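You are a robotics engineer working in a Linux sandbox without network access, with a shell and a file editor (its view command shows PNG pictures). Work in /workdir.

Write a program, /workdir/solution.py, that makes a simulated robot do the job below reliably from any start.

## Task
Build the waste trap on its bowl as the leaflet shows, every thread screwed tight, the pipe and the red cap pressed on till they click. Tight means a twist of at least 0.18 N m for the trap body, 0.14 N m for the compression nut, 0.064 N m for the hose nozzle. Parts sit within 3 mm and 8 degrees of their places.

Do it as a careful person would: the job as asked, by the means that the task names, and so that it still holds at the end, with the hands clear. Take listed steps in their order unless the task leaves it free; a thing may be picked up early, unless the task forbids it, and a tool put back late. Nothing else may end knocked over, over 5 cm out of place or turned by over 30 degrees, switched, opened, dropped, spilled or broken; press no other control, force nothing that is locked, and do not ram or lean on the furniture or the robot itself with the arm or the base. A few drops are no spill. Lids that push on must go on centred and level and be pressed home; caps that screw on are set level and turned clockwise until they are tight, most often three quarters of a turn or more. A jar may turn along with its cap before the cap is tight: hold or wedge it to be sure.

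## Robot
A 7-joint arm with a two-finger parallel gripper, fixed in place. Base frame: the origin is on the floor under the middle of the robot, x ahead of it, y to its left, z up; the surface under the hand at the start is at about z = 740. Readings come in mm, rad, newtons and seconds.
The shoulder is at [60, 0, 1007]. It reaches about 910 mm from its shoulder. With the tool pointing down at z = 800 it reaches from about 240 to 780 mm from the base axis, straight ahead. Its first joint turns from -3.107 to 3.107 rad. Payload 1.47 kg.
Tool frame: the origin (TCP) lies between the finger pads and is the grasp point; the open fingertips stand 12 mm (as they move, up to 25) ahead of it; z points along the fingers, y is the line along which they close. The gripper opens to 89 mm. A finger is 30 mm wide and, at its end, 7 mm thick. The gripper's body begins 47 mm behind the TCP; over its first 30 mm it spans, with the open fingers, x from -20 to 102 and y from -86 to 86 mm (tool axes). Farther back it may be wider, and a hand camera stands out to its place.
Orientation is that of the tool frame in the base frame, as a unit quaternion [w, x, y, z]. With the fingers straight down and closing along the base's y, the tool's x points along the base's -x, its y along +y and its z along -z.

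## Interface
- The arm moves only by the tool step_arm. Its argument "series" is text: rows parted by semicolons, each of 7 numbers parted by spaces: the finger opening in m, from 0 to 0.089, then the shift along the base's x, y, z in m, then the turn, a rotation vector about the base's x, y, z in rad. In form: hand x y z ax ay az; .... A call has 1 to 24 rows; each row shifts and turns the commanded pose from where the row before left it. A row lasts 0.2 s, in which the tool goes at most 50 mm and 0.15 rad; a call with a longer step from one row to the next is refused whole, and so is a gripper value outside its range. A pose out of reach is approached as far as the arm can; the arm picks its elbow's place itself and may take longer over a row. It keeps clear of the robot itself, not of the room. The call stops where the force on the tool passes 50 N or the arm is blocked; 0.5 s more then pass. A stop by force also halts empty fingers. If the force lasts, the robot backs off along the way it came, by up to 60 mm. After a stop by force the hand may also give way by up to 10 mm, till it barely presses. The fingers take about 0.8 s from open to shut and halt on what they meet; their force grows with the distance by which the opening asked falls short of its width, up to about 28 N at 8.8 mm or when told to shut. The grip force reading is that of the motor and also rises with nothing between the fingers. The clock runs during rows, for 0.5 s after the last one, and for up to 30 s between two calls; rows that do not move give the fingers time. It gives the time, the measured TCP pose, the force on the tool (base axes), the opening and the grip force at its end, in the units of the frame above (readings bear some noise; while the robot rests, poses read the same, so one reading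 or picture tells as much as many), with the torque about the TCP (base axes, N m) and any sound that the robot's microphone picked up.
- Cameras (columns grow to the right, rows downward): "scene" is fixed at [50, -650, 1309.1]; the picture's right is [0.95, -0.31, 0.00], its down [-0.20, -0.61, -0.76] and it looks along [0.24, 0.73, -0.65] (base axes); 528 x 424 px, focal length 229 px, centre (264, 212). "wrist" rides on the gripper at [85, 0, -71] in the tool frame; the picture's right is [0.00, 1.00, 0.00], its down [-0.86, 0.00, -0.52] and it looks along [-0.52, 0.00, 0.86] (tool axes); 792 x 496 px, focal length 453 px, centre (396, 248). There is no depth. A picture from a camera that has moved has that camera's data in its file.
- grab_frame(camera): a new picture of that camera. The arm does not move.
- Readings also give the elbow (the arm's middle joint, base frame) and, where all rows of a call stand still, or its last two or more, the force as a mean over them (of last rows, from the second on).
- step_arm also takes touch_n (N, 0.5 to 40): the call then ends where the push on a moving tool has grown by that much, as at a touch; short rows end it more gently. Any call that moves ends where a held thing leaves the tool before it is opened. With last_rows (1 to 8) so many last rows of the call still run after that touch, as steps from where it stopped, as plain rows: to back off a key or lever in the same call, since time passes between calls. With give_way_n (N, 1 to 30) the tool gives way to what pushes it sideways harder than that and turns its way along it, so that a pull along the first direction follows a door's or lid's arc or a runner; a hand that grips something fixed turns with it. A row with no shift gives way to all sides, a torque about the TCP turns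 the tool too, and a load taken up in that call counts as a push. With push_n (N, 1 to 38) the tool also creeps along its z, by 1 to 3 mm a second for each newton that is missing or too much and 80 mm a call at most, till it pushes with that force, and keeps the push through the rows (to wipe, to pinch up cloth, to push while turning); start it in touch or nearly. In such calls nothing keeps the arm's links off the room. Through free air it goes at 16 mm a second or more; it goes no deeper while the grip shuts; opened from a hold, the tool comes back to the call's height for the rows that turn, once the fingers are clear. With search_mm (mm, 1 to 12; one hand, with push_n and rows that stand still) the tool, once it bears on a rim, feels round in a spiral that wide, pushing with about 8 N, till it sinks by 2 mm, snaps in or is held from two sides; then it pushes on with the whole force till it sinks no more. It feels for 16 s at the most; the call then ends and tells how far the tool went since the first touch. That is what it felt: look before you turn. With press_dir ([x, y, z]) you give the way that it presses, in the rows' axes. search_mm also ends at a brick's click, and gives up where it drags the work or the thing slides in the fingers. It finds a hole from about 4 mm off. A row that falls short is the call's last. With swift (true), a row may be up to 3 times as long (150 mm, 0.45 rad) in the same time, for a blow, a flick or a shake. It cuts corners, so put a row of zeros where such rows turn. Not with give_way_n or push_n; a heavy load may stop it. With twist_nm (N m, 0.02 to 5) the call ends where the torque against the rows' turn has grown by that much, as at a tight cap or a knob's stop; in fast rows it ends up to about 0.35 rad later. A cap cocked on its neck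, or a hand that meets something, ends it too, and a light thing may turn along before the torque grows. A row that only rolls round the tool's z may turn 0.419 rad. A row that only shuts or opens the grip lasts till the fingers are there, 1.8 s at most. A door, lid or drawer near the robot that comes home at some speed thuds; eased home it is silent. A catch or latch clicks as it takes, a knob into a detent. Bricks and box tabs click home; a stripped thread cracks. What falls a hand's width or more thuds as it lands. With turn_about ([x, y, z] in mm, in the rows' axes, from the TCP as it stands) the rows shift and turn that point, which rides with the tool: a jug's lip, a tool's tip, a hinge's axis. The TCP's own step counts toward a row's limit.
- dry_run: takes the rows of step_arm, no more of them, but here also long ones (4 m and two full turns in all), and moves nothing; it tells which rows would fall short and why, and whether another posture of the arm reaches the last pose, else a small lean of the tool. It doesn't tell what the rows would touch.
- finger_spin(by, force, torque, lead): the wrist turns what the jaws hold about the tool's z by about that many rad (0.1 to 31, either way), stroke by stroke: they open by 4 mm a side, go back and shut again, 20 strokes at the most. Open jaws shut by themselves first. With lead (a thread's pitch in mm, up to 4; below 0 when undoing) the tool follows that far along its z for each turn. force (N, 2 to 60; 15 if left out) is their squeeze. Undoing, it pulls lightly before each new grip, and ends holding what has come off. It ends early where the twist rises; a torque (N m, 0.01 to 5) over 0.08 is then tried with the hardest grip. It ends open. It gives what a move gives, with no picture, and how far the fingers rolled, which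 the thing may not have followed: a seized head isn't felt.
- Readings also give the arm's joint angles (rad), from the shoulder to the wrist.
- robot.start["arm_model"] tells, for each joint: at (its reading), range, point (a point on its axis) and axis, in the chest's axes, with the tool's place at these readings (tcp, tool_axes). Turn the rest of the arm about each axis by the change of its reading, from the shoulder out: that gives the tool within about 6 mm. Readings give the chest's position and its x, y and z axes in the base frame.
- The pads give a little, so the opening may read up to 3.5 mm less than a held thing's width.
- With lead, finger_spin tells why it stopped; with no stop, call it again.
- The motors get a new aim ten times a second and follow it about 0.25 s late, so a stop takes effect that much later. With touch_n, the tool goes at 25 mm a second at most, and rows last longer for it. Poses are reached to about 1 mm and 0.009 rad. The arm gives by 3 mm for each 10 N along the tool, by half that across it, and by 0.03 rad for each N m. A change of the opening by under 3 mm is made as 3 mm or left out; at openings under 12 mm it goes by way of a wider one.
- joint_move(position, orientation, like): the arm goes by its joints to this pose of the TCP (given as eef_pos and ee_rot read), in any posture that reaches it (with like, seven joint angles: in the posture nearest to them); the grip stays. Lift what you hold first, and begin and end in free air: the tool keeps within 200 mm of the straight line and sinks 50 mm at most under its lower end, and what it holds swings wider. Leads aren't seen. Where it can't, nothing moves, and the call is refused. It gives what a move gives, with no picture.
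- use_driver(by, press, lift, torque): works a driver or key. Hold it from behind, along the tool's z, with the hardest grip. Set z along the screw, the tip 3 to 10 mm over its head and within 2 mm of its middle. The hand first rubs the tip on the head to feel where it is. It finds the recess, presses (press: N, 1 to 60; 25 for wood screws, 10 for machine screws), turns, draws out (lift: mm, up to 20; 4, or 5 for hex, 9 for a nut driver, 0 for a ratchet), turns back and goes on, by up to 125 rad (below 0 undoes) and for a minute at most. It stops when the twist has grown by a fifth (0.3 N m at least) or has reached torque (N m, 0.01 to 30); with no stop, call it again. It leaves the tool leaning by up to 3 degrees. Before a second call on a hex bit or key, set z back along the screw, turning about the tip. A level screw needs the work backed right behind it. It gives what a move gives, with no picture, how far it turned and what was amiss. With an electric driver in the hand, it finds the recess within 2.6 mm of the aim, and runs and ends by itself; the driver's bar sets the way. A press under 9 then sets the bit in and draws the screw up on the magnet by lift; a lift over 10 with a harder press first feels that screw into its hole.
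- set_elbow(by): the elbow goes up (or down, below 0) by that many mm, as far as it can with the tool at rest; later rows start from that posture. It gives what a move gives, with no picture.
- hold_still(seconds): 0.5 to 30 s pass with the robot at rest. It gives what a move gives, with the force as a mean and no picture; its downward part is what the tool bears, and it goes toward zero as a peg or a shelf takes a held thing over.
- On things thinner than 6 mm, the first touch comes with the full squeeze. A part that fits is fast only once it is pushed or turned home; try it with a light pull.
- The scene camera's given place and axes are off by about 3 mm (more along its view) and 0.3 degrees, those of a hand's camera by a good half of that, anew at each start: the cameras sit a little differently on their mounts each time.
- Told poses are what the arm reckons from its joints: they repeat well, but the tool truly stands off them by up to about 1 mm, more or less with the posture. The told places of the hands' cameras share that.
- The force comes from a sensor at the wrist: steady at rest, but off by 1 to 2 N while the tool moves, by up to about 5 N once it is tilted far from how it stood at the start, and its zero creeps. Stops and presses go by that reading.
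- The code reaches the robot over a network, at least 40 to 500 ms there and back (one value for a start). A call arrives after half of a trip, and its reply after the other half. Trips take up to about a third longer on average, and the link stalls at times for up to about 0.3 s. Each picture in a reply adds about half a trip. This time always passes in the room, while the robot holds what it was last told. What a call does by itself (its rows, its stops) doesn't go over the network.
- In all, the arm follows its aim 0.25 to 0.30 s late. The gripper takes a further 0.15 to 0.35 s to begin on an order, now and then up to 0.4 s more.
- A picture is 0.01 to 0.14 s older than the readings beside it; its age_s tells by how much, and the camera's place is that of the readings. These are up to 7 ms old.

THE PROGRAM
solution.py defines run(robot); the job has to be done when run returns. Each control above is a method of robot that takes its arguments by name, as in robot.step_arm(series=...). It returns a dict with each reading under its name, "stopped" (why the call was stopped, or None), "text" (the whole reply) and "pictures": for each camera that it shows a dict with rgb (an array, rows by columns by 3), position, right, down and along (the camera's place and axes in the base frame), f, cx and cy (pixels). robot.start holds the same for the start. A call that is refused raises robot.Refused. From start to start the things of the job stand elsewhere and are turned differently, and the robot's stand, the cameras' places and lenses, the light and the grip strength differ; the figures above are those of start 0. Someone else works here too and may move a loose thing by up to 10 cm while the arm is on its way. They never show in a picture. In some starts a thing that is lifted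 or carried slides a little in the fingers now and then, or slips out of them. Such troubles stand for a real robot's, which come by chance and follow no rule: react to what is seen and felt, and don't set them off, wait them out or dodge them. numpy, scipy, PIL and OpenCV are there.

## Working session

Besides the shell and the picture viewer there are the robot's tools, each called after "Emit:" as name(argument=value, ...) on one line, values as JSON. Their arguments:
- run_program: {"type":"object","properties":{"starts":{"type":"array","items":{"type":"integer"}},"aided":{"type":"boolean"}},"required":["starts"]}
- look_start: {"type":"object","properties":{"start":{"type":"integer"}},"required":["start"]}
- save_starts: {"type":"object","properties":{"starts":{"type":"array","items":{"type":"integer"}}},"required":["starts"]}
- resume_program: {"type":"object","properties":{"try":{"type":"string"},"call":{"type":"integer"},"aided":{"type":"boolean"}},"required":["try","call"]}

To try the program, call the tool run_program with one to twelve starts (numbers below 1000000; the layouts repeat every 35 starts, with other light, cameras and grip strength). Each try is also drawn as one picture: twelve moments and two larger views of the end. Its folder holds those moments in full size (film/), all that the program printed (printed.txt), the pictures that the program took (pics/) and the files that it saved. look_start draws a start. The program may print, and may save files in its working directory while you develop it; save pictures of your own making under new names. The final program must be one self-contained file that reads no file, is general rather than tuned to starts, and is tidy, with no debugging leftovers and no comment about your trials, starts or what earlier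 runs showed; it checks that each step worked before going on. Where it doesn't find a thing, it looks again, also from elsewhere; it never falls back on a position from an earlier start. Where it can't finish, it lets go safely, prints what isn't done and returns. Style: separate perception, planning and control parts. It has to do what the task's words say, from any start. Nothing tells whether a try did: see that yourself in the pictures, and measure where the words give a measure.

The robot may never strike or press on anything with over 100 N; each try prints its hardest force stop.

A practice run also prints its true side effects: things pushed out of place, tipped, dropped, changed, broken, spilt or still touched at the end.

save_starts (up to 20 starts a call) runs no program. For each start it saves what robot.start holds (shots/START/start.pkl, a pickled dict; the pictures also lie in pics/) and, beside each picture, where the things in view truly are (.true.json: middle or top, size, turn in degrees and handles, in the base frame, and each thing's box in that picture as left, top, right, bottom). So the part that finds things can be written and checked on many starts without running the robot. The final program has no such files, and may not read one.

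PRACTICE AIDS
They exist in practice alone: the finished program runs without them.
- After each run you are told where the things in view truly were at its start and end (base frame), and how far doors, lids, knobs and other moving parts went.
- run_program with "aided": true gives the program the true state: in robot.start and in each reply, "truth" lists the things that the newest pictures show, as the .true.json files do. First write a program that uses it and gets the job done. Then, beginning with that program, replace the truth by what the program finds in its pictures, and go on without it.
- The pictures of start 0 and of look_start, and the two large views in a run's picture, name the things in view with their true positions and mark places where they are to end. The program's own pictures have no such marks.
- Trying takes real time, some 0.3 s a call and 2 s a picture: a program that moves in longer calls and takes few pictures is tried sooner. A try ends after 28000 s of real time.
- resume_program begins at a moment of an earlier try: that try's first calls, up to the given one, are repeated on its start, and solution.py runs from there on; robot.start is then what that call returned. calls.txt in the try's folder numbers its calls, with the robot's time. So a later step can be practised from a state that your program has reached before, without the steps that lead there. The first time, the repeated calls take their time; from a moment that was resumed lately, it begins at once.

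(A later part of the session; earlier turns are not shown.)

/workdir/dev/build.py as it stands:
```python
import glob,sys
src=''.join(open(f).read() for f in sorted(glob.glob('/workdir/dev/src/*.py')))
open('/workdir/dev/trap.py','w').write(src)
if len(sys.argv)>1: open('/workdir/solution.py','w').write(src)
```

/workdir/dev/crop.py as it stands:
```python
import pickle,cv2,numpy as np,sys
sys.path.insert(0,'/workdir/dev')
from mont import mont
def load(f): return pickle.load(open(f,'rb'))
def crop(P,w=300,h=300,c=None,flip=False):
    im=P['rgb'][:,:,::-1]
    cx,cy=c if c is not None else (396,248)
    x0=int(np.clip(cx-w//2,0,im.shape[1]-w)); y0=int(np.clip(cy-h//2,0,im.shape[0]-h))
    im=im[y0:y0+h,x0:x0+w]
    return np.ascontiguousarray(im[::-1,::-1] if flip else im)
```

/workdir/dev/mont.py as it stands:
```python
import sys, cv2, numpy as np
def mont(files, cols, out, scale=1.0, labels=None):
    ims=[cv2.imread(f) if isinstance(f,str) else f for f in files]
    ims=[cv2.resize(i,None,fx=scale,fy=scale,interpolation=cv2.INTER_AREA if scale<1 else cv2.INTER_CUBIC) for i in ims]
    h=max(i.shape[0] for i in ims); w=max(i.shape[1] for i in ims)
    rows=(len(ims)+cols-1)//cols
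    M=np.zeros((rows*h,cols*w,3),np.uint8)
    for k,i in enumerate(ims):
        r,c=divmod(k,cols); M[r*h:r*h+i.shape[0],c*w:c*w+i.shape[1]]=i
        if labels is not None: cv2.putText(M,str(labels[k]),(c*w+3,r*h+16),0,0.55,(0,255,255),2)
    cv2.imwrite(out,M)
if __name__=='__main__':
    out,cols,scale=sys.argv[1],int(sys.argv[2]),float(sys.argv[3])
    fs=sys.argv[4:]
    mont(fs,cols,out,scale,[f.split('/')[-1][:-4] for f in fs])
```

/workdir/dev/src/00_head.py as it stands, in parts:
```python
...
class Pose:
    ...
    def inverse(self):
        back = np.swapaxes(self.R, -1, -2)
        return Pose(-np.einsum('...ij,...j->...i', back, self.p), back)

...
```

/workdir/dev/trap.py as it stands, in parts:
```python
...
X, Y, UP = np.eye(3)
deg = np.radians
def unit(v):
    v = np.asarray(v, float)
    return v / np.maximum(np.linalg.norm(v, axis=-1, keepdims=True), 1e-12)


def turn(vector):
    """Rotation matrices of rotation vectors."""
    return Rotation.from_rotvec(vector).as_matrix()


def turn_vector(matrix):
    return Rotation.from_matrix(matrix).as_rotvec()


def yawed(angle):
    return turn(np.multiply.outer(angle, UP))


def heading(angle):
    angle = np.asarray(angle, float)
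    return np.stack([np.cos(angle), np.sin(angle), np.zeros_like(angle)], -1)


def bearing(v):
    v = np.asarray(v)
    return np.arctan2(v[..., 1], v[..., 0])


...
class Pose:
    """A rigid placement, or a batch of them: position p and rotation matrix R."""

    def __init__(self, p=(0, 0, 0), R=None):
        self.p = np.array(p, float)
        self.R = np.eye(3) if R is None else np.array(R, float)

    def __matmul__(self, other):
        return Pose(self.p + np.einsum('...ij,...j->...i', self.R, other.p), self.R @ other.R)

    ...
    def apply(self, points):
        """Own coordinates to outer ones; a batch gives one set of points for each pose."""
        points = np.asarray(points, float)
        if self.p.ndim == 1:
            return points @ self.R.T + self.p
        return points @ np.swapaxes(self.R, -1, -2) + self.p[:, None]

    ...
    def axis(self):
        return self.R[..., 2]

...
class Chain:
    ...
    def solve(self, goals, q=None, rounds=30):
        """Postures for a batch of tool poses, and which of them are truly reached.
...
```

```bash
cd /workdir; grep -h "began\|ended\|unreach" runs/007*/log.txt; grep -h "    q" runs/007_start14/log.txt | head -18; grep -v "    q" runs/007_start0/log.txt | cut -c1-230; python3 - <<'E'
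import sys,glob; sys.path.insert(0,'dev')
from crop import *
fs=[f for n in ('body','nut','blue','ring','pipe') for f in sorted(glob.glob(f'runs/007_start14/{n}*.pkl'))][:15]
mont([crop(load(f),280,280,flip=True) for f in fs],5,'out/a.png',1.3,[f.split('/')[-1] for f in fs])
fs=sorted(glob.glob(f'runs/007_start0/*.pkl'))+sorted(glob.glob(f'runs/007_start18/*.pkl'))
mont([crop(load(f),300,300,flip=True) for f in fs],5,'out/b.png',1.15,[f.split('/')[-1] for f in fs])
E
```

```text
began Mon Dec 28 09:49:31 2026
ended Mon Dec 28 09:50:21 2026
began Mon Dec 28 09:49:30 2026
unreachable [121.17 677.67 900.  ] [ 1.36  1.35  0.18  0.1   0.12  1.89 -2.15]
ended Mon Dec 28 09:50:40 2026
began Mon Dec 28 09:49:30 2026
ended Mon Dec 28 09:50:08 2026
    q [ 1.02  0.22  0.18  2.29 -0.14  0.19  0.1 ] plan [ 1.22  0.21 -0.    2.29 -0.    0.18  0.  ]
    q [ 1.24  0.48 -0.08  1.68  0.13  0.99  1.45] plan [1.16 0.48 0.02 1.68 0.07 0.99 1.49]
    q [ 1.26  0.34 -0.14  1.96  0.36  0.72  2.01] plan [1.08 0.34 0.06 1.96 0.26 0.7  2.09]
    q [1.02 0.19 0.1  2.3  1.38 0.37 1.25] plan [1.   0.19 0.12 2.31 1.38 0.36 1.24]
    q [ 1.28  0.19  0.05  2.3  -1.41  0.4  -1.23] plan [ 1.44  0.19 -0.12  2.31 -1.38  0.37 -1.24]
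    q [ 1.41  0.36  0.1   1.99 -0.88  0.83 -1.2 ] plan [ 1.64  0.37 -0.16  2.   -0.77  0.78 -1.26]
    q [ 1.24  0.79  0.41  1.42 -0.5   0.91 -2.13] plan [ 1.58  0.74 -0.04  1.44 -0.1   0.85 -2.35]
    q [ 1.56  0.54  0.01  1.91 -1.22  0.36 -1.47] plan [ 2.12  0.62 -0.6   1.99 -0.56  0.12 -1.89]
    q [ 1.15  0.67  0.37  1.6   0.13  1.2  -2.31] plan [ 1.37  0.63  0.09  1.6   0.31  1.23 -2.42]
    q [ 1.41  0.27  0.27  2.19 -0.46  0.55 -2.03] plan [ 1.75  0.27 -0.07  2.2  -0.3   0.51 -2.15]
    q [ 1.67  0.17  0.06  2.42 -1.72  0.4  -0.93] plan [ 1.77  0.17 -0.05  2.41 -1.71  0.38 -0.92]
    q [ 1.29  0.42 -0.02  1.94  0.38  1.13 -2.52] plan [ 1.22  0.42  0.07  1.94  0.34  1.12 -2.5 ]
    q [ 1.58  0.07 -0.05  2.47 -0.38  0.45 -2.07] plan [ 1.56  0.07 -0.03  2.47 -0.38  0.45 -2.07]
    q [ 1.66 -0.02 -0.04  2.65 -1.79  0.41 -0.82] plan [ 1.61 -0.02 -0.01  2.65 -1.79  0.41 -0.82]
    q [ 0.55  0.6  -0.56  1.54  0.61  1.49 -2.58] plan [ 0.07  0.53  0.07  1.56  0.31  1.37 -2.39]
    q [ 1.12  0.11 -0.71  2.25 -0.17  0.64 -2.21] plan [ 0.44  0.09 -0.02  2.25 -0.28  0.65 -2.13]
    q [ 0.85 -0.07 -0.65  2.59  1.75  0.35  0.94] plan [ 0.19 -0.05 -0.    2.59  1.76  0.39  0.94]
    q [ 0.68 -0.56 -0.56  2.37 -0.3   1.27 -0.02] plan [ 0.   -0.46  0.    2.39 -0.    1.22 -0.3 ]
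began Mon Dec 28 09:49:31 2026
#1 over t=5.5 p=[531.1 168.6 916.9] dp=[-0.23 -0.13 -0.26] dR=[-0.14 -0.13  0.13] F=[ 0.  -0.2  0.2] T=[0.02, 0.02, 0.01] w=88.7 ff=0.1 
#2 over t=7.8 p=[504.6 243.  843.3] dp=[-0.05  0.03 -0.21] dR=[-0.02  0.06 -0.06] F=[0.  0.  0.3] T=[-0.01, 0.01, -0.01] w=88.7 ff=0.0 
#4 over t=12.8 p=[534.  232.4 836.3] dp=[ 0.63  0.21 -0.32] dR=[ 0.07 -0.01 -0.05] F=[0.  0.2 0.5] T=[-0.05, 0.01, -0.01] w=88.7 ff=0.0 
#6 over t=18.9 p=[524.8 224.2 831.4] dp=[ 0.32 -0.51  0.59] dR=[-0.03  0.04  0.15] F=[ 0.2 -0.6 -0.1] T=[0.06, 0.01, 0.04] w=88.7 ff=0.0 
#7 over t=22.3 p=[490.2 260.1 827.6] dp=[0.11 0.07 0.3 ] dR=[-0.18 -0.08 -0.03] F=[ 0.3 -0.6 -0.3] T=[0.05, 0.01, 0.05] w=88.7 ff=0.1 
#9 over t=26.1 p=[529.9 286.2 836.5] dp=[-0.07  0.69 -0.12] dR=[-0.13 -0.12  0.09] F=[ 0.1 -0.4 -0.7] T=[0.0, 0.02, -0.01] w=88.7 ff=0.0 
#11 over t=30.1 p=[548.9 258.4 840.4] dp=[ 0.58 -0.26  0.18] dR=[-0.11 -0.17 -0.02] F=[ 0.   0.2 -0.2] T=[-0.04, 0.02, 0.01] w=88.7 ff=0.0 
#13 over t=35.3 p=[ 449.6 -350.5  775.7] dp=[-0.4 -0.5  0.7] dR=[0.23 0.11 0.11] F=[0.  0.1 0.2] T=[-0.02, 0.0, 0.0] w=88.7 ff=0.1 
#14 still t=36.7 p=[ 449.9 -350.2  776. ] dp=[-0.1 -0.2  1. ] dR=[0.11 0.11 0.23] F=[ 0.03  0.16 -0.01] T=[-0.02, -0.01, 0.0] w=88.7 ff=0.0 
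#15 by t=40.2 p=[ 449.9 -350.5  752.3] dp=[-0.1 -0.5  7.3] dR=[0.11 0.11 0.23] F=[0.  0.  0.2] T=[-0.04, -0.03, 0.0] w=88.7 ff=0.2 ["stopped in row 13: the force on the tool changed by as much as was asked; the commanded pose now 
#16 still t=41.6 p=[ 449.9 -350.6  752.3] dp=[ 0.  -0.1  0. ] dR=[0. 0. 0.] F=[-0.07  0.11  0.07] T=[-0.04, 0.01, -0.01] w=88.7 ff=0.0 
#17 by t=42.7 p=[ 449.3 -349.9  771.7] dp=[-0.6  0.6 -0.6] dR=[ 0.11  0.   -0.  ] F=[ 0.2  0.2 -0.2] T=[-0.03, 0.02, 0.0] w=88.7 ff=0.1 
#18 over t=44.4 p=[ 449.7 -349.9  775. ] dp=[-0.3  0.1  0. ] dR=[ 0.   -0.46 -0.34] F=[-0.1  0.1 -0.2] T=[-0.03, -0.02, -0.01] w=54.9 ff=0.1 
#19 still t=45.9 p=[ 449.7 -349.9  775. ] dp=[-0.3  0.1  0. ] dR=[ 0.   -0.46 -0.34] F=[ 0.05  0.11 -0.25] T=[-0.03, -0.01, -0.01] w=54.9 ff=0.1 
#20 by t=48.4 p=[ 449.7 -349.7  762.1] dp=[-0.3  0.3 17.1] dR=[ 0.   -0.46 -0.34] F=[ 0.3 -0.1  0.3] T=[-0.01, 0.0, -0.01] w=54.9 ff=0.0 ["stopped in row 8: the force on the tool changed by as much as was asked; the commanded pose
#21 still t=49.8 p=[ 449.6 -349.6  762.1] dp=[-0.1  0.1  0. ] dR=[0. 0. 0.] F=[0.21 0.02 0.15] T=[-0.03, 0.0, 0.0] w=54.9 ff=0.1 
#22 by t=50.8 p=[ 450.2 -349.3  782.2] dp=[0.5 0.4 0.1] dR=[ 0.    0.11 -0.  ] F=[ 0.  -0.1 -0.1] T=[0.0, -0.02, 0.0] w=54.9 ff=0.1 
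#23 over t=52.1 p=[ 450.5 -349.9  775.1] dp=[0.5 0.1 0.1] dR=[0.11 0.34 0.11] F=[ 0.   0.  -0.1] T=[-0.01, -0.01, 0.0] w=24.8 ff=0.1 
#24 still t=53.5 p=[ 450.4 -350.   775.2] dp=[0.4 0.  0.2] dR=[0.11 0.34 0.11] F=[ 0.11  0.1  -0.16] T=[-0.01, 0.0, 0.0] w=24.8 ff=0.1 
#25 by t=55.7 p=[ 450.9 -350.3  765.2] dp=[ 0.9 -0.3 20.2] dR=[0.11 0.34 0.11] F=[0.4 0.1 0.4] T=[-0.02, 0.03, 0.0] w=24.8 ff=0.2 ["stopped in row 7: the force on the tool changed by as much as was asked; the commanded pose now li
#26 still t=57.1 p=[ 450.8 -350.3  765.2] dp=[-0.1  0.   0. ] dR=[0. 0. 0.] F=[0.37 0.11 0.23] T=[-0.01, 0.02, 0.0] w=24.8 ff=0.1 
#27 by t=58.1 p=[ 449.8 -349.7  784.8] dp=[-1.1  0.6 -0.4] dR=[ 0.   -0.    0.11] F=[ 0.2  0.  -0.4] T=[0.0, 0.01, 0.0] w=24.8 ff=0.1 
#28 over t=59.9 p=[ 449.3 -349.8  775.3] dp=[-0.7  0.2  0.3] dR=[-0.11 -0.23  0.11] F=[ 0.2  0.1 -0.1] T=[-0.02, 0.02, -0.01] w=0.0 ff=23.0 
#29 still t=61.4 p=[ 449.3 -349.8  775.3] dp=[-0.7  0.2  0.3] dR=[-0.11 -0.23  0.11] F=[ 0.15  0.04 -0.15] T=[-0.01, 0.03, -0.01] w=0.0 ff=22.4 
#30 by t=63.6 p=[ 449.2 -349.6  764.4] dp=[-0.8  0.4 19.4] dR=[ 0.   -0.11  0.11] F=[-0.1  0.4  0.6] T=[-0.01, 0.03, -0.01] w=0.0 ff=22.2 ["stopped in row 7: the force on the tool changed by as much as was asked; the commanded pos
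#31 still t=65.1 p=[ 449.3 -349.7  764.5] dp=[ 0.1 -0.1  0.1] dR=[-0.11 -0.11 -0.  ] F=[0.11 0.23 0.06] T=[-0.03, 0.03, -0.01] w=0.0 ff=22.7 
#32 by t=66.1 p=[ 449.  -349.3  784.5] dp=[-0.2  0.3  0.1] dR=[-0.11 -0.11 -0.  ] F=[ 0.2  0.2 -0.3] T=[-0.01, 0.05, 0.0] w=0.0 ff=22.9 
#33 by t=67.6 p=[ 449.5 -349.5  905.1] dp=[0.3 0.1 0.7] dR=[-0.23 -0.   -0.  ] F=[0.5 0.2 0.1] T=[-0.02, 0.05, 0.0] w=0.0 ff=22.4 
ended Mon Dec 28 09:50:21 2026
```

View /workdir/out/a.png

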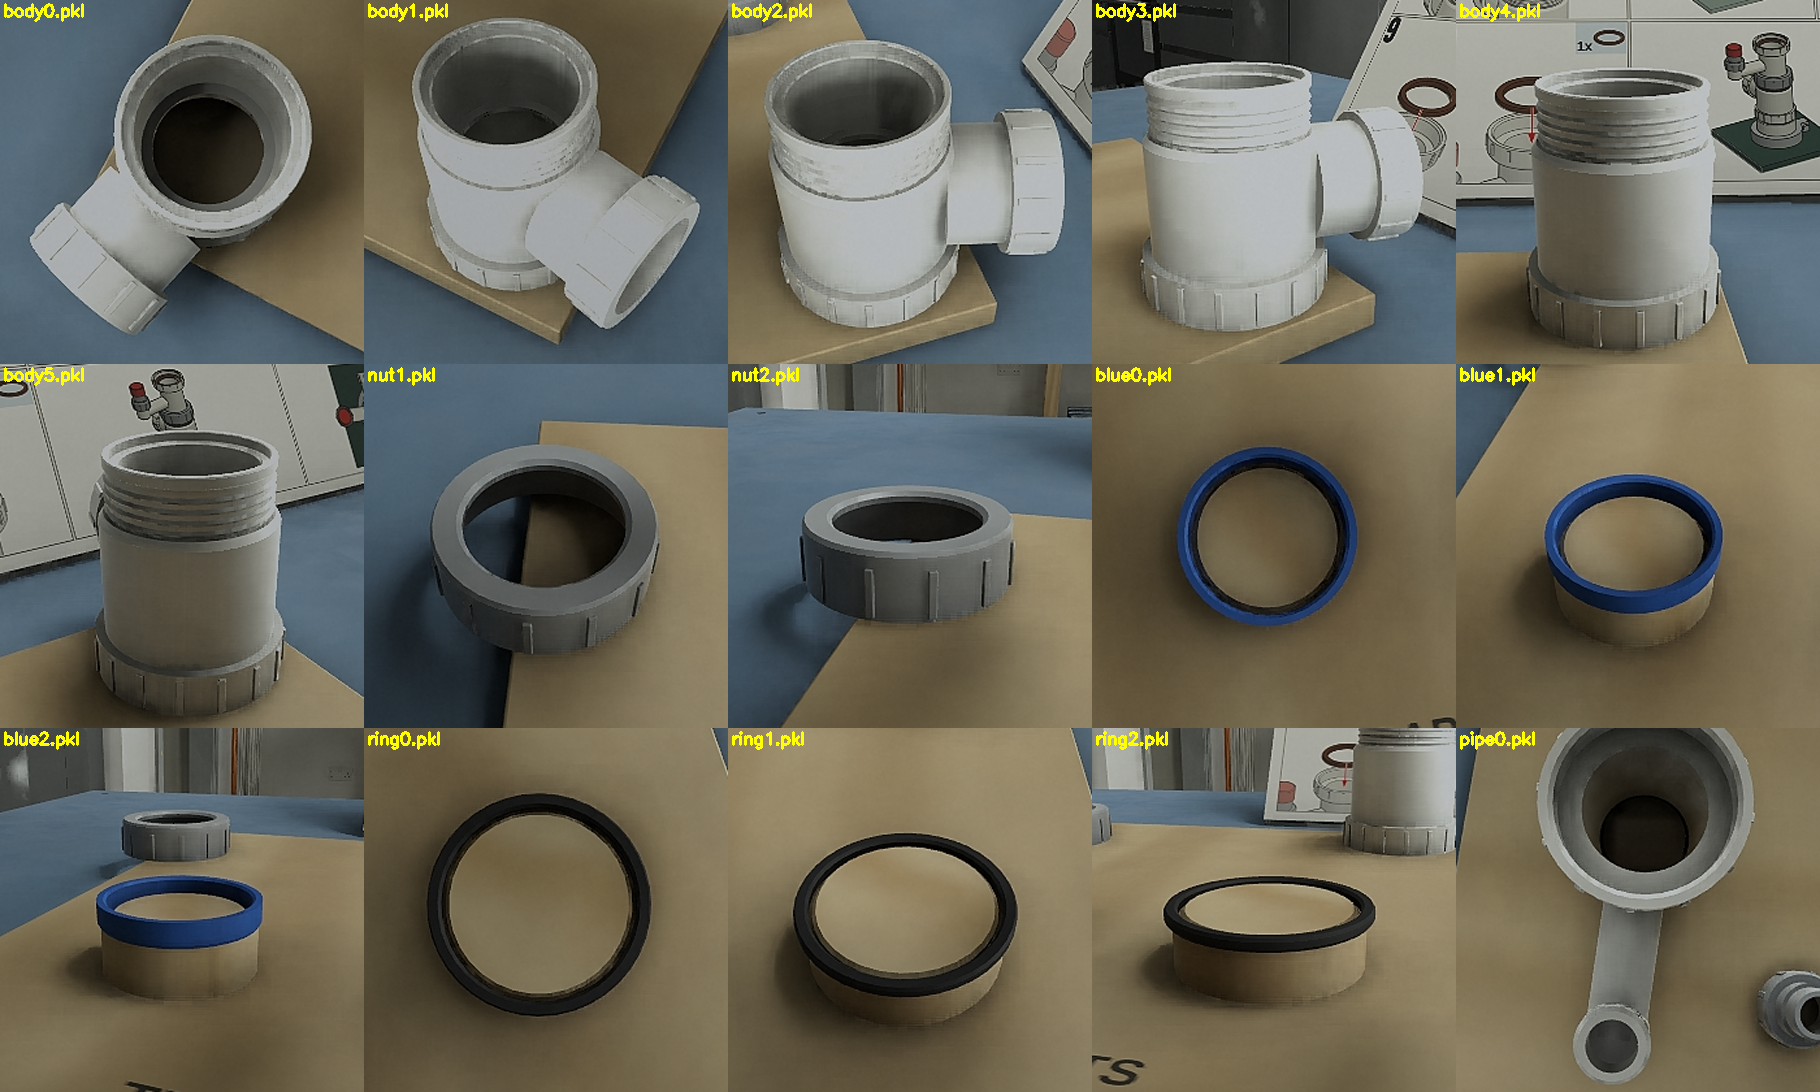

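View /workdir/out/b.png

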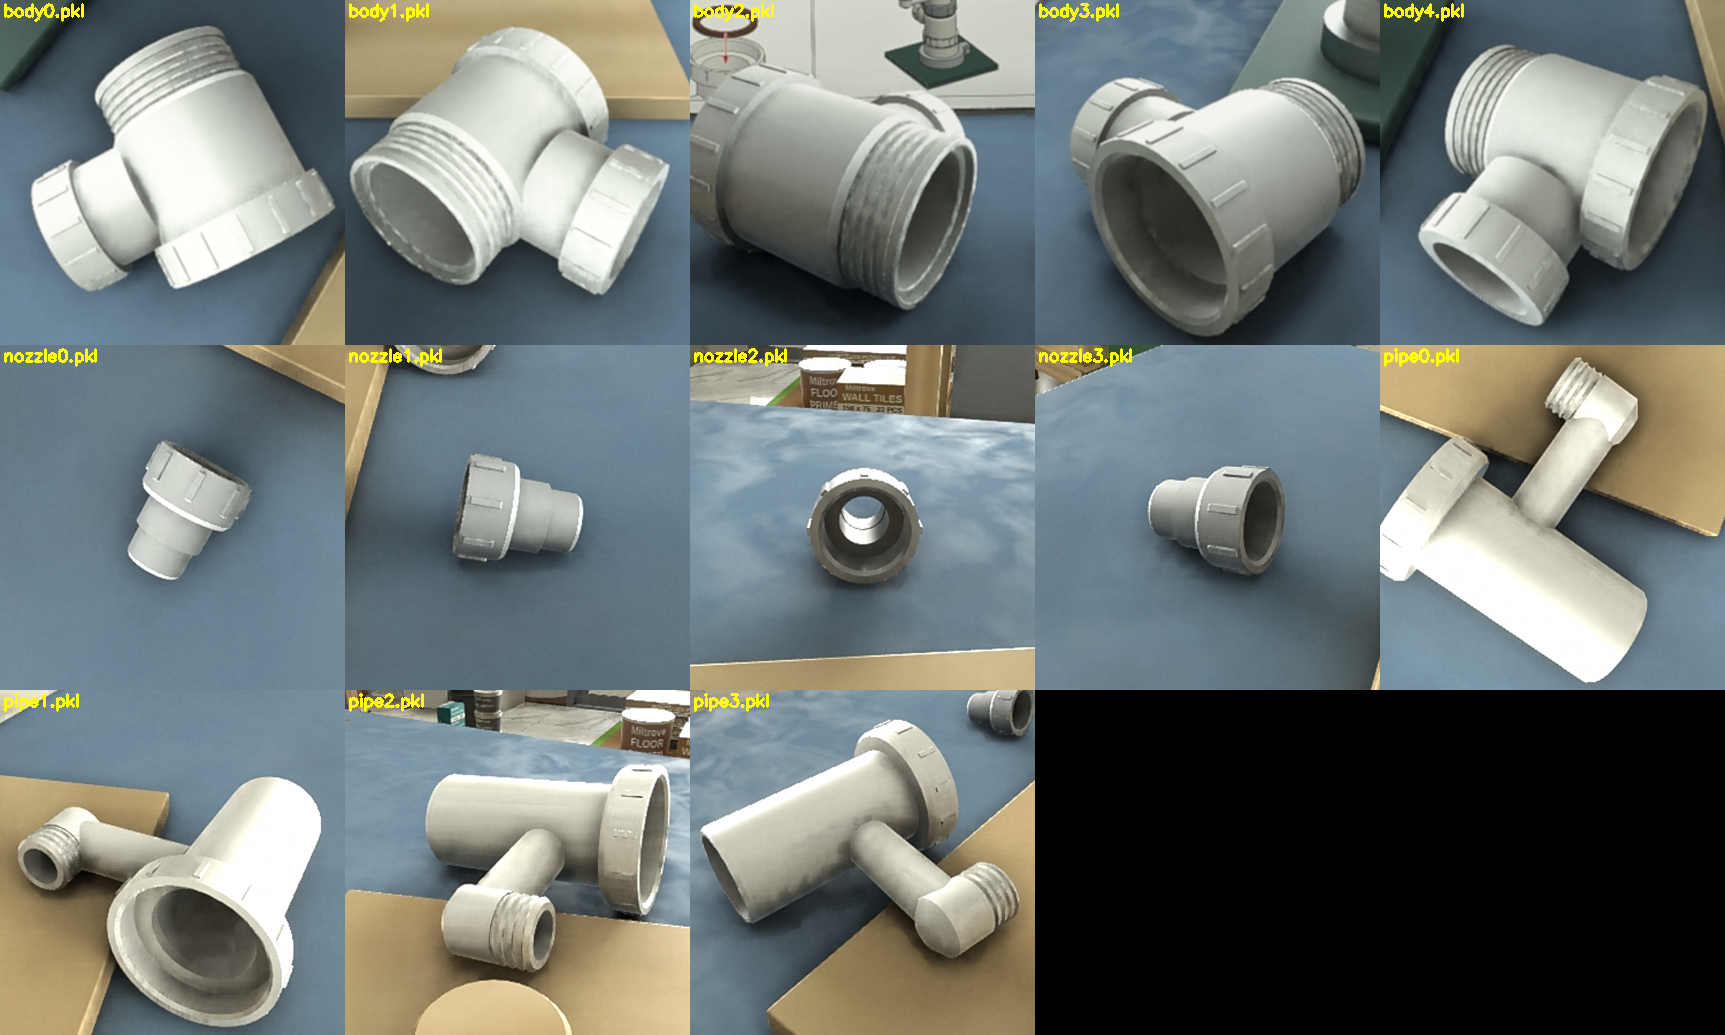

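```bash
cd /workdir
cat > dev/src/10_shapes.py <<'E'


# ======================================================================================
# Shapes: the parts of the kit as bodies of revolution
# ======================================================================================

class Lathe:
    """A body of revolution about its frame's z.

    The profile is a closed list of (radius, height) that runs outward along the bottom,
    up the outside and back down the bore.
    """

    def __init__(self, profile, frame=None):
        self.frame = frame or Pose()
        self.a = np.array(profile, float)
        self.b = np.roll(self.a, -1, 0)
        along = unit(self.b - self.a)
        self.normal = np.column_stack([along[:, 1], -along[:, 0]])

    def edges(self, eye, spacing):
        """Rims and flanks seen from the eye: points, tangents, outward normals, and a flag for outlines."""
        eye = self.frame.local(eye)
        found = []
        for (r, z), after, before in zip(self.a, self.normal, np.roll(self.normal, 1, 0)):
            if r < 0.5:
                continue
            out = heading(np.linspace(0, 2 * np.pi, max(12, int(2 * np.pi * r / spacing)), endpoint=False))
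            points = r * out + z * UP
            n1, n2 = before[0] * out + before[1] * UP, after[0] * out + after[1] * UP
            seen1, seen2 = (np.sum(n * (eye - points), 1) > 0 for n in (n1, n2))
            convex = before[0] * after[1] - before[1] * after[0] > 0
            outline = (seen1 ^ seen2) & convex
            keep = outline | (seen1 & seen2 & (before @ after < 0.8))
            found.append((points[keep], np.cross(UP, out)[keep], unit(n1 + n2)[keep], outline[keep]))
        for a, b, (nr, nz) in zip(self.a, self.b, self.normal):
            count = int(np.linalg.norm(b - a) / spacing)
            cosine = (a[0] - nz * (eye[2] - a[1]) / max(nr, 1e-6)) / max(np.hypot(*eye[:2]), 1e-6)
            if nr < 0.3 or count == 0 or abs(cosine) >= 1:
                continue
            rz = a + (b - a) * ((np.arange(count) + 0.5) / count)[:, None]
            for side in (-1, 1):
                out = heading(bearing(eye) + side * np.arccos(cosine))
                tangent, normal = nr * UP - nz * out, nr * out + nz * UP
                found.append((rz[:, :1] * out + rz[:, 1:] * UP, np.tile(tangent, (count, 1)),
                              np.tile(normal, (count, 1)), np.ones(count, bool)))
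        points, tangents, normals, outline = (np.concatenate(column) for column in zip(*found))
        return self.frame.apply(points), tangents @ self.frame.R.T, normals @ self.frame.R.T, outline

    def hits(self, starts, ends):
        """Whether each line from a start to an end meets the surface."""
        o = self.frame.local(starts)[:, None]
        d = self.frame.local(ends).reshape(-1, 1, 3) - o
        (nr, nz), (ra, za), span = self.normal.T, self.a.T, self.b - self.a
        level = nr * ra + nz * (za - o[..., 2])
        a = nr ** 2 * np.sum(d[..., :2] ** 2, -1) - (nz * d[..., 2]) ** 2
        b = nr ** 2 * np.sum(o[..., :2] * d[..., :2], -1) + level * nz * d[..., 2]
        c = nr ** 2 * np.sum(o[..., :2] ** 2, -1) - level ** 2
        root = b * b - a * c
        real = (root >= 0) | (np.abs(nr) < 1e-6)
        root, a = np.sqrt(np.maximum(root, 0)), np.where(np.abs(a) < 1e-9, 1e-9, a)
        met = np.zeros(len(o), bool)
        for t in ((-b - root) / a, (-b + root) / a):
            spot = o + t[..., None] * d
            dr, dz = np.hypot(spot[..., 0], spot[..., 1]) - ra, spot[..., 2] - za
            share = (dr * span[:, 0] + dz * span[:, 1]) / np.sum(span ** 2, 1)
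            met |= np.any(real & (t > 0) & (t < 1) & (share >= 0) & (share <= 1) & (np.abs(dr * nr + dz * nz) < 0.02), 1)
        return met


class Shape:
    """A thing made of lathes, with its origin in the middle of its foot and z up its axis."""

    def __init__(self, *lathes):
        self.lathes = lathes

    def hides(self, points, eye):
        return np.any([lathe.hits(points, eye) for lathe in self.lathes], 0)

    def edges(self, eye, spacing):
        columns = zip(*(lathe.edges(eye, spacing) for lathe in self.lathes))
        points, tangents, normals, outline = (np.concatenate(column) for column in columns)
        seen = ~self.hides(points + 0.15 * normals, eye)
        return points[seen], tangents[seen], normals[seen], outline[seen]


def sideways(height):
    """The frame of a lathe whose axis runs along x at this height."""
    return Pose([0, 0, height], turn(deg(90) * Y))
E
cat > dev/geo.py <<'E'
from trap import *
P=dict(
bowl=[([(0,10),(38,10),(38,26),(28,26),(28,47),(24,47),(24,60),(23,61),(20,61),(20,20),(0,20)],None)],
body=[([(25,0),(29.3,0),(29.3,13),(28.3,14),(26.5,14),(26.5,53),(25,54.5),(25,70),(23.3,70),(23.3,67),(20,67),(20,14),(25,14)],None),
      ([(15,24),(17.5,24),(17.5,44),(21,44),(21,56),(17,56),(17,45),(15,45)],sideways(38))],
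nut=[([(25,0),(27.6,0),(27.6,16.5),(26.1,18),(20.5,18),(20.5,15),(25,15)],None)],
pipe=[([(17,0),(19,0),(19,76),(27,76),(27,90),(23.7,90),(23.7,80),(17,80)],None),
      ([(0,17),(8.5,17),(8.5,60),(0,60)],sideways(52)),
      ([(0,42),(10,42),(10,69),(9,70),(6.5,70),(6.5,50),(0,50)],Pose([66,0,0]))],
nozzle=[([(10.5,0),(13.7,0),(13.7,13),(12.7,14),(10,14),(10,24),(9,25),(9,33),(8.2,34),(6.3,34),(6.3,12),(10.5,12)],None)],
cap=[([(9.5,0),(12,0),(12,11.3),(7,12.6),(0,13),(0,10),(9.5,10)],None)],
ring=[([(25,0),(29,0),(29,4),(25,4)],None)],
blue=[([(20,0),(22,0),(23,7),(20,7)],None)],
flat=[([(18,0),(23,0),(23,4),(18,4)],None)],
)
def shape(n): return Shape(*[Lathe(p,f) for p,f in P[n]])
E
cat > dev/src/20_vision.py <<'E'


# ======================================================================================
# Perception
# ======================================================================================

class Picture:
    """One camera frame with its geometry. mount corrects the camera's told place."""

    def __init__(self, frame, mount=None):
        self.rgb = frame['rgb']
        axes = np.column_stack([frame['right'], frame['down'], frame['along']])
        self.told = Pose(frame['position'], Rotation.from_matrix(axes).as_matrix())
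        self.camera = self.told @ (mount or Pose())
        self.f = frame['f']
        self.centre = np.array([frame['cx'], frame['cy']]) - 0.5
        self.size = np.array(self.rgb.shape[1::-1])
        self.tones = cv2.GaussianBlur(np.log(self.rgb.astype(np.float32) + 12), (0, 0), 0.7)
        self.free = np.ones(self.rgb.shape[:2], bool)

    def project(self, points):
        local = self.camera.local(points)
        return self.centre + self.f * local[..., :2] / np.maximum(local[..., 2:], 1e-3)

    def rays(self, pixels):
        flat = (np.asarray(pixels, float) - self.centre) / self.f
        return unit(np.concatenate([flat, np.ones_like(flat[..., :1])], -1) @ self.camera.R.T)

    def on_level(self, pixels, height):
        rays = self.rays(pixels)
        return self.camera.p + rays * (height - self.camera.p[2]) / np.minimum(rays[..., 2:], -1e-3)

    def shows(self, pixels, margin=3):
        """Whether pixels lie in the frame and clear of the fingers."""
        inside = np.all((pixels >= margin) & (pixels < self.size - margin), -1)
        at = np.clip(np.round(pixels).astype(int), 0, self.size - 1)
        return inside & self.free[at[..., 1], at[..., 0]]

    @staticmethod
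    def sample(image, pixels):
        pixels = pixels.astype(np.float32)
        return cv2.remap(image, pixels[..., 0], pixels[..., 1], cv2.INTER_LINEAR, borderMode=cv2.BORDER_REPLICATE)


def match_edges(picture, shape, pose, reach, covers=()):
    """Pairs the edges that the shape should show with edges in the picture, within reach (pixels).

    Gives the points (base frame), their normals in the picture, how far along these the picture's
    edge lies, and how clear it is (0 to 1).
    """
    eye = picture.camera.p
    spacing = max(1.0, 4 * np.linalg.norm(pose.p - eye) / picture.f)
    points, tangents, _, _ = shape.edges(pose.local(eye), spacing)
    points, tangents = pose.apply(points), tangents @ pose.R.T
    pixels = picture.project(points)
    keep = picture.shows(pixels)
    for other, at in covers:
        keep &= ~other.hides(at.local(points), at.local(eye))
    points, pixels = points[keep], pixels[keep]
    if not len(points):
        return points, pixels, np.zeros(0), np.zeros(0)
    along = unit(picture.project(points + 0.1 * tangents[keep]) - pixels)
    normals = np.column_stack([along[:, 1], -along[:, 0]])
    offsets = np.arange(-np.ceil(reach) - 1.5, np.ceil(reach) + 1.6, 0.5)
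    line = pixels[:, None] + offsets[:, None] * normals[:, None]
    tones = sum(picture.sample(picture.tones, line + s * along[:, None]) for s in (-1.2, 0, 1.2)) / 3
    slope = tones[:, 2:] - tones[:, :-2]
    grey = slope.mean(-1, keepdims=True)
    strength = np.sqrt(grey[..., 0] ** 2 + 4 * np.sum((slope - grey) ** 2, -1))
    left, middle, right = strength[:, :-2], strength[:, 1:-1], strength[:, 2:]
    offsets = offsets[2:-2]
    clear = middle ** 2 / (middle ** 2 + 0.05 ** 2)
    merit = ((middle >= left) & (middle > right)) * clear * middle ** 0.4 * np.exp(-(offsets / reach) ** 2)
    rows, best = np.arange(len(points)), merit.argmax(1)
    left, middle, right = left[rows, best], middle[rows, best], right[rows, best]
    fine = np.clip(0.25 * (right - left) / np.maximum(2 * middle - left - right, 1e-6), -0.3, 0.3)
    return points, normals, offsets[best] + fine, clear[rows, best] * (merit[rows, best] > 0)


def edge_gradients(picture, points, normals):
    """How far each edge moves along its normal (pixels) for each mm that its point moves."""
    local = picture.camera.local(points)
    depth = local[:, 2:]
    return picture.f / depth * np.hstack([normals, -np.sum(normals * local[:, :2], 1, keepdims=True) / depth]) @ picture.camera.R.T
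E
cat > dev/viz.py <<'E'
import pickle
from trap import *
from mont import mont
np.set_printoptions(precision=2,suppress=True,linewidth=200)
def load(f): return pickle.load(open(f,'rb'))
def overlay(pic,items,size=280,z=2,centre=None,flip=False,sp=1.0):
    pts=[]
    for sh,pose in items:
        p,_,_,o=sh.edges(pose.local(pic.camera.p),sp); pts.append((pic.project(pose.apply(p)),o))
    allp=np.vstack([p for p,o in pts]) if pts else np.zeros((0,2))
    c=(allp.min(0)+allp.max(0))/2 if centre is None else np.array(centre,float)
    if size is None: size=max(40,np.ptp(allp,axis=0).max()*1.15); z=z/size
    n=int(round(size*z)); M=np.array([[z,0,n/2-c[0]*z],[0,z,n/2-c[1]*z]])
    im=cv2.warpAffine(np.ascontiguousarray(pic.rgb[:,:,::-1]),M,(n,n),flags=cv2.INTER_CUBIC)
    for p,o in pts:
        for (x,y),oo in zip(p@M[:,:2].T+M[:,2],o):
            if abs(x)<1e4 and abs(y)<1e4: cv2.circle(im,(int(x*8),int(y*8)),7,(0,0,255) if oo else (0,200,0),-1,cv2.LINE_AA,3)
    return np.ascontiguousarray(im[::-1,::-1]) if flip else im
E
cat > dev/meas.py <<'E'
from viz import *
import geo,glob,sys
def fit(sets,reaches=(14,10,7,5,4,3,2.5,2,2,1.5,1.5)):
    """sets: list of [name,pose,pics,upright]; shared mount"""
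    mount=Pose(); n=len(sets)
    for reach in reaches:
        H=np.zeros((6*n+6,)*2); g=np.zeros(6*n+6); tot=[]
        for i,(name,pose,pics,upr) in enumerate(sets):
            for pic in pics:
                pic.camera=pic.told@mount
                p,nm,off,w=match_edges(pic,geo.shape(name),pose,reach); G=edge_gradients(pic,p,nm)
                J=np.zeros((len(p),6*n+6)); J[:,6*i:6*i+3]=G; J[:,6*i+3:6*i+6]=np.cross(p-pose.p,G)
                Gl=G@pic.camera.R; J[:,-6:-3]=-Gl; J[:,-3:]=-np.cross(pic.camera.local(p),Gl)
                w=w/(1+(off/(0.5*reach))**2); H+=J.T@(J*w[:,None]); g+=J.T@(w*off); tot.append(np.average(np.abs(off),weights=w))
            H[6*i:6*i+6,6*i:6*i+6]+=np.diag([1,1,1,1e9 if upr else 100,1e9 if upr else 100,100])
        m=np.r_[mount.p,turn_vector(mount.R)]; W=np.array([5]*3+[3e6]*3); H[-6:,-6:]+=np.diag(W); g[-6:]-=W*m
        d=np.linalg.solve(H,g); mount=mount@Pose(d[-6:-3],turn(d[-3:]))
        for i,s in enumerate(sets): s[1]=Pose(s[1].p+d[6*i:6*i+3],turn(d[6*i+3:6*i+6])@s[1].R)
    for s in sets:
        for pic in s[2]: pic.camera=pic.told@mount
        print(s[0],s[1].p,np.degrees([s[1].tilt,s[1].yaw]))
    print('mount',mount.p,np.degrees(turn_vector(mount.R)),'res',np.mean(tot))
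def pics(pat): return [Picture(load(f)) for f in sorted(glob.glob('/workdir/runs/'+pat+'*.pkl'))]
def up(x,y,z,yaw=0): return Pose([x,y,z],yawed(deg(yaw)))
def s8(): return [['bowl',up(358,354,740),pics('006_start8/bowl'),1],['pipe',Pose([587,200,797],yawed(deg(131))@turn([0,deg(3),0]))@Pose([-24.5,0,-45]),pics('006_start8/pipe'),0],
  ['nozzle',up(609,84,752),pics('006_start8/nozzle'),1],['cap',up(553,325,752),pics('006_start8/cap')+pics('006_start8/pipe0'),1],['flat',up(520,72,766),pics('006_start8/flat')+pics('006_start8/nozzle0'),1]]
def s14(): return [['body',up(260,550,787,27)@Pose([-13,0,-35]),pics('007_start14/body'),1],['nut',up(98,666,752),pics('007_start14/nut'),1],['blue',up(29,522,766),pics('007_start14/blue'),1],['ring',up(97,448,766),pics('007_start14/ring'),1],
  ['pipe',Pose([554,163,797],yawed(deg(130))@turn([0,deg(3),0]))@Pose([-24.5,0,-45]),pics('007_start14/pipe'),0]]
if __name__=='__main__':
    S=s8()+s14()
    ims=[overlay(s[2][k],[(geo.shape(s[0]),s[1])],None,400,flip=True,sp=1.5) for s,k in ((S[0],2),(S[1],2),(S[5],0),(S[5],3))]
    mont(ims,4,'/workdir/out/a.png')
E
python3 dev/build.py; cd dev; python3 meas.py
```

```text
(no output)
```

View /workdir/out/a.png

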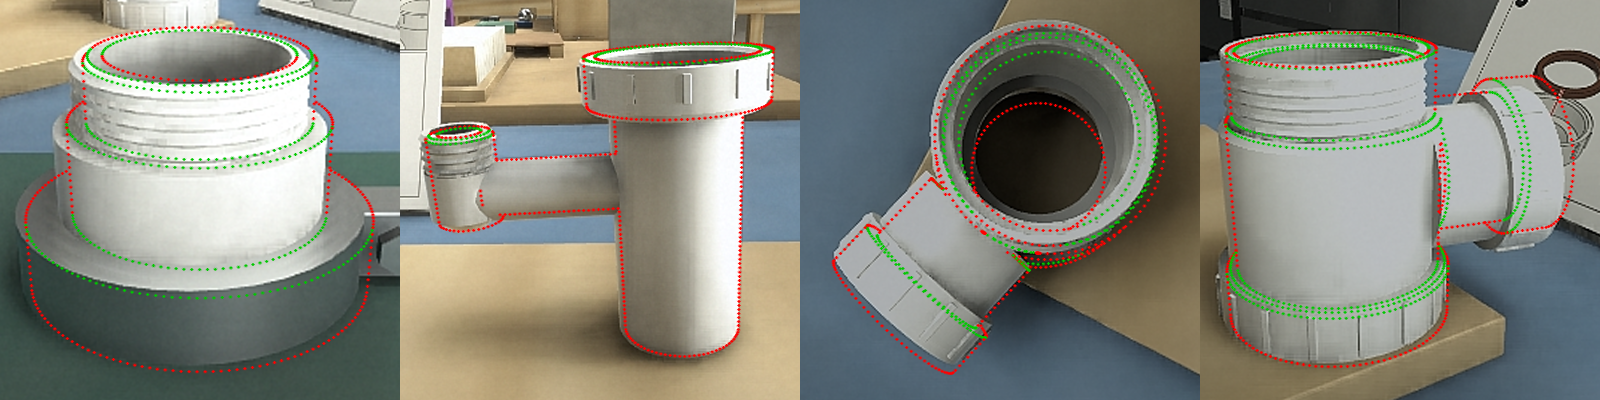

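```bash
cd /workdir/dev; cat > meas2.py <<'E'
from meas import *
import copy
def lying(name,centre,cen_local,tilt,pp,rolls=(-90,90)):
    best=None
    for az in range(0,360,15):
        for roll in rolls:
            R=yawed(deg(az))@turn([0,deg(tilt),0])@yawed(deg(roll)); pose=Pose(centre,R)@Pose(-np.array(cen_local,float))
            for reach in (20,12,7,4):
                H=np.diag([1,1,1,300,300,300.]); g=np.zeros(6); sc=[]
                for pic in pp:
                    p,nm,off,w=match_edges(pic,geo.shape(name),pose,reach); G=edge_gradients(pic,p,nm); J=np.hstack([G,np.cross(p-pose.p,G)])
                    w=w/(1+(off/(0.5*reach))**2); H+=J.T@(J*w[:,None]); g+=J.T@(w*off); sc.append(w.mean())
                d=np.linalg.solve(H,g); pose=Pose(pose.p+d[:3],turn(d[3:])@pose.R)
            if best is None or np.mean(sc)>best[0]: best=(np.mean(sc),pose)
    return [name,best[1],pp,0]
import os
if os.path.exists('ly.pkl'): L=load('ly.pkl')
else:
    L=[lying('body',[534,259,767],[13,0,35],95,pics('007_start0/body')),lying('nozzle',[665,-31,753],[0,0,17],104,pics('007_start18/nozzle'),(0,)),lying('pipe',[714,141,764],[24.5,0,45],84,pics('007_start18/pipe'))]
    pickle.dump(L,open('ly.pkl','wb'))
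groups=[s8(),s14(),[L[0]],L[1:]]
for g in groups: fit(g)
# parameters
par=[]
for n,ls in geo.P.items():
    for li,(prof,fr) in enumerate(ls):
        a=np.array(prof,float); ls[li]=[a,fr]
        for c in (0,1):
            for v in np.unique(a[:,c]):
                if v==0 or (n=='bowl' and c==1 and v==61): continue
                par.append((n,li,c,np.where(a[:,c]==v)[0],v))
        if fr is not None: par.append((n,li,2,None,fr.p.sum()))
mounts=[g[0][2][0].told.inverse()@g[0][2][0].camera for g in groups]
sets=[(gi,s) for gi,g in enumerate(groups) for s in g]
N=len(par)+6*len(sets)+6*len(groups)
def val(pr): n,li,c,idx,v=pr; return geo.P[n][li][1].p.sum() if c==2 else geo.P[n][li][0][idx[0],c]
for reach in (6,5,4,4,3,3,2.5,2.5,2,2,2,1.5,1.5,1.5):
    H=np.zeros((N,N)); gg=np.zeros(N); tot=[]
    for si,(gi,s) in enumerate(sets):
        name,pose,pp,upr=s; sh=geo.shape(name); o=len(par)+6*si; om=len(par)+6*len(sets)+6*gi
        for pic in pp:
            pic.camera=pic.told@mounts[gi]
            p,nm,off,w=match_edges(pic,sh,pose,reach); G=edge_gradients(pic,p,nm); J=np.zeros((len(p),N))
            if not len(p): continue
            J[:,o:o+3]=G; J[:,o+3:o+6]=np.cross(p-pose.p,G); Gl=G@pic.camera.R; J[:,om:om+3]=-Gl; J[:,om+3:om+6]=-np.cross(pic.camera.local(p),Gl)
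            for li,la in enumerate(sh.lathes):
                F=pose@la.frame; l=F.local(p); rzv=np.column_stack([np.hypot(l[:,0],l[:,1]),l[:,2]]); sp=la.b-la.a
                u=np.clip(((rzv[:,None]-la.a)*sp).sum(-1)/(sp**2).sum(1),0,1); dist=np.linalg.norm(rzv[:,None]-la.a-u[...,None]*sp,axis=-1); k=dist.argmin(1); on=dist.min(1)<1e-3; u=u[np.arange(len(p)),k]
                W=np.zeros((len(p),len(la.a))); W[np.arange(len(p)),k]=1-u; W[np.arange(len(p)),(k+1)%len(la.a)]+=u; W*=on[:,None]
                Gf=G@F.R; gr=(Gf[:,:2]*l[:,:2]).sum(1)/np.maximum(rzv[:,0],1e-6)
                for j,(n,lj,c,idx,v) in enumerate(par):
                    if n==name and lj==li: J[:,j]=on*(G@(pose.R@unit(la.frame.p))) if c==2 else W[:,idx].sum(1)*(gr if c==0 else Gf[:,2])
            w=w/(1+(off/(0.5*reach))**2); H+=J.T@(J*w[:,None]); gg+=J.T@(w*off); tot.append(np.average(np.abs(off),weights=w))
        H[o:o+6,o:o+6]+=np.diag([1,1,1,1e9 if upr else 100,1e9 if upr else 100,100])
    for gi,m in enumerate(mounts):
        om=len(par)+6*len(sets)+6*gi; W=np.array([20]*3+[1e7]*3); H[om:om+6,om:om+6]+=np.diag(W); gg[om:om+6]-=W*np.r_[m.p,turn_vector(m.R)]
    for j,pr in enumerate(par): H[j,j]+=15; gg[j]-=10*(val(pr)-pr[4])
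    d=np.linalg.solve(H,gg)
    for j,(n,li,c,idx,v) in enumerate(par):
        if c==2: fr=geo.P[n][li][1]; fr.p+=unit(fr.p)*d[j]
        else: geo.P[n][li][0][idx,c]+=d[j]
    for si,(gi,s) in enumerate(sets): o=len(par)+6*si; s[1]=Pose(s[1].p+d[o:o+3],turn(d[o+3:o+6])@s[1].R)
    for gi in range(len(groups)): om=len(par)+6*len(sets)+6*gi; mounts[gi]=mounts[gi]@Pose(d[om:om+3],turn(d[om+3:om+6]))
print('res',np.mean(tot))
for m in mounts: print('mount',m.p,np.degrees(turn_vector(m.R)))
for gi,s in sets: print(s[0],s[1].p,np.degrees([s[1].tilt,s[1].yaw]))
for n,ls in geo.P.items():
    for a,fr in ls: print(n,[(round(float(r),1),round(float(z),1)) for r,z in a],None if fr is None else fr.p)
S=[s for gi,s in sets]
ims=[overlay(S[i][2][k],[(geo.shape(S[i][0]),S[i][1])],None,450,flip=True,sp=2) for i,k in ((0,0),(0,2),(1,1),(5,0),(5,2),(10,0),(10,3),(11,0),(12,0),(6,0),(7,2),(3,0))]
mont(ims,4,'/workdir/out/a.png')
E
time python3 meas2.py | tail -32
```

```text
pipe [762.85 158.62 761.27] [ 84.22 137.95]
mount [ 1.24 -0.75 -1.45] [ 0.02  0.03 -0.01] res 0.5568012402573729
res 0.37364834659281043
mount [-1.23  0.4  -0.07] [-0.01 -0.03  0.01]
mount [-1.39 -0.86 -1.12] [0.02 0.   0.03]
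mount [-0.53  0.18 -0.19] [0.   0.01 0.02]
mount [ 1.24 -0.85 -1.62] [ 0.02  0.01 -0.  ]
bowl [357.42 353.29 740.33] [ 0.01 -0.71]
pipe [604.4  179.21 754.35] [  3.02 131.58]
nozzle [608.47  83.35 752.16] [0.   0.09]
cap [552.28 324.07 752.57] [ 0. -0.]
flat [519.18  71.44 766.67] [ 0.   -0.13]
body [247.95 543.32 752.2 ] [ 0.02 27.35]
nut [ 97.79 665.15 752.02] [0.   0.06]
blue [ 28.72 521.2  766.71] [ 0.   -0.07]
ring [ 96.3  447.74 767.48] [ 0.   -0.82]
pipe [571.27 141.21 753.99] [  3.36 130.27]
body [542.86 295.89 771.2 ] [ 94.61 -33.88]
nozzle [651.99 -21.34 757.3 ] [103.93 149.61]
pipe [763.   157.27 760.67] [ 84.32 137.17]
bowl [(0.0, 11.9), (37.8, 11.9), (37.8, 27.9), (28.8, 27.9), (28.8, 46.1), (23.7, 46.1), (23.7, 60.9), (23.0, 61.0), (20.7, 61.0), (20.7, 19.6), (0.0, 19.6)] None
body [(24.7, 0.0), (29.8, 0.0), (29.8, 14.2), (28.3, 14.1), (26.8, 14.1), (26.8, 53.7), (24.7, 54.1), (24.7, 69.8), (23.1, 69.8), (23.1, 66.3), (20.1, 66.3), (20.1, 14.1), (24.7, 14.1)] None
body [(15.0, 23.8), (18.9, 23.8), (18.9, 41.6), (21.8, 41.6), (21.8, 55.8), (16.7, 55.8), (16.7, 45.0), (15.0, 45.0)] [ 0.    0.   33.05]
nut [(26.0, 0.0), (28.2, 0.0), (28.2, 16.2), (27.5, 17.8), (20.6, 17.8), (20.6, 14.7), (26.0, 14.7)] None
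pipe [(17.1, 0.0), (19.8, 0.0), (19.8, 75.4), (27.3, 75.4), (27.3, 88.8), (23.5, 88.8), (23.5, 78.9), (17.1, 78.9)] None
pipe [(0.0, 17.1), (9.5, 17.1), (9.5, 60.0), (0.0, 60.0)] [ 0.    0.   51.09]
pipe [(0.0, 43.9), (10.9, 43.9), (10.9, 69.5), (9.5, 71.1), (7.3, 71.1), (7.3, 50.0), (0.0, 50.0)] [65.66  0.    0.  ]
nozzle [(11.3, 0.0), (14.3, 0.0), (14.3, 13.4), (12.9, 14.1), (10.4, 14.1), (10.4, 23.9), (9.0, 24.2), (9.0, 33.1), (8.2, 33.9), (6.4, 33.9), (6.4, 12.0), (11.3, 12.0)] None
cap [(9.5, 0.0), (11.7, 0.0), (11.7, 11.8), (7.0, 12.6), (0.0, 13.0), (0.0, 10.0), (9.5, 10.0)] None
ring [(24.3, 0.0), (28.8, 0.0), (28.8, 1.3), (24.3, 1.3)] None
blue [(19.9, 0.0), (22.3, 0.0), (22.6, 6.2), (19.9, 6.2)] None
flat [(18.3, 0.0), (22.8, 0.0), (22.8, 3.6), (18.3, 3.6)] None
real	0m20.941s
user	0m24.136s
sys	0m0.326s
```

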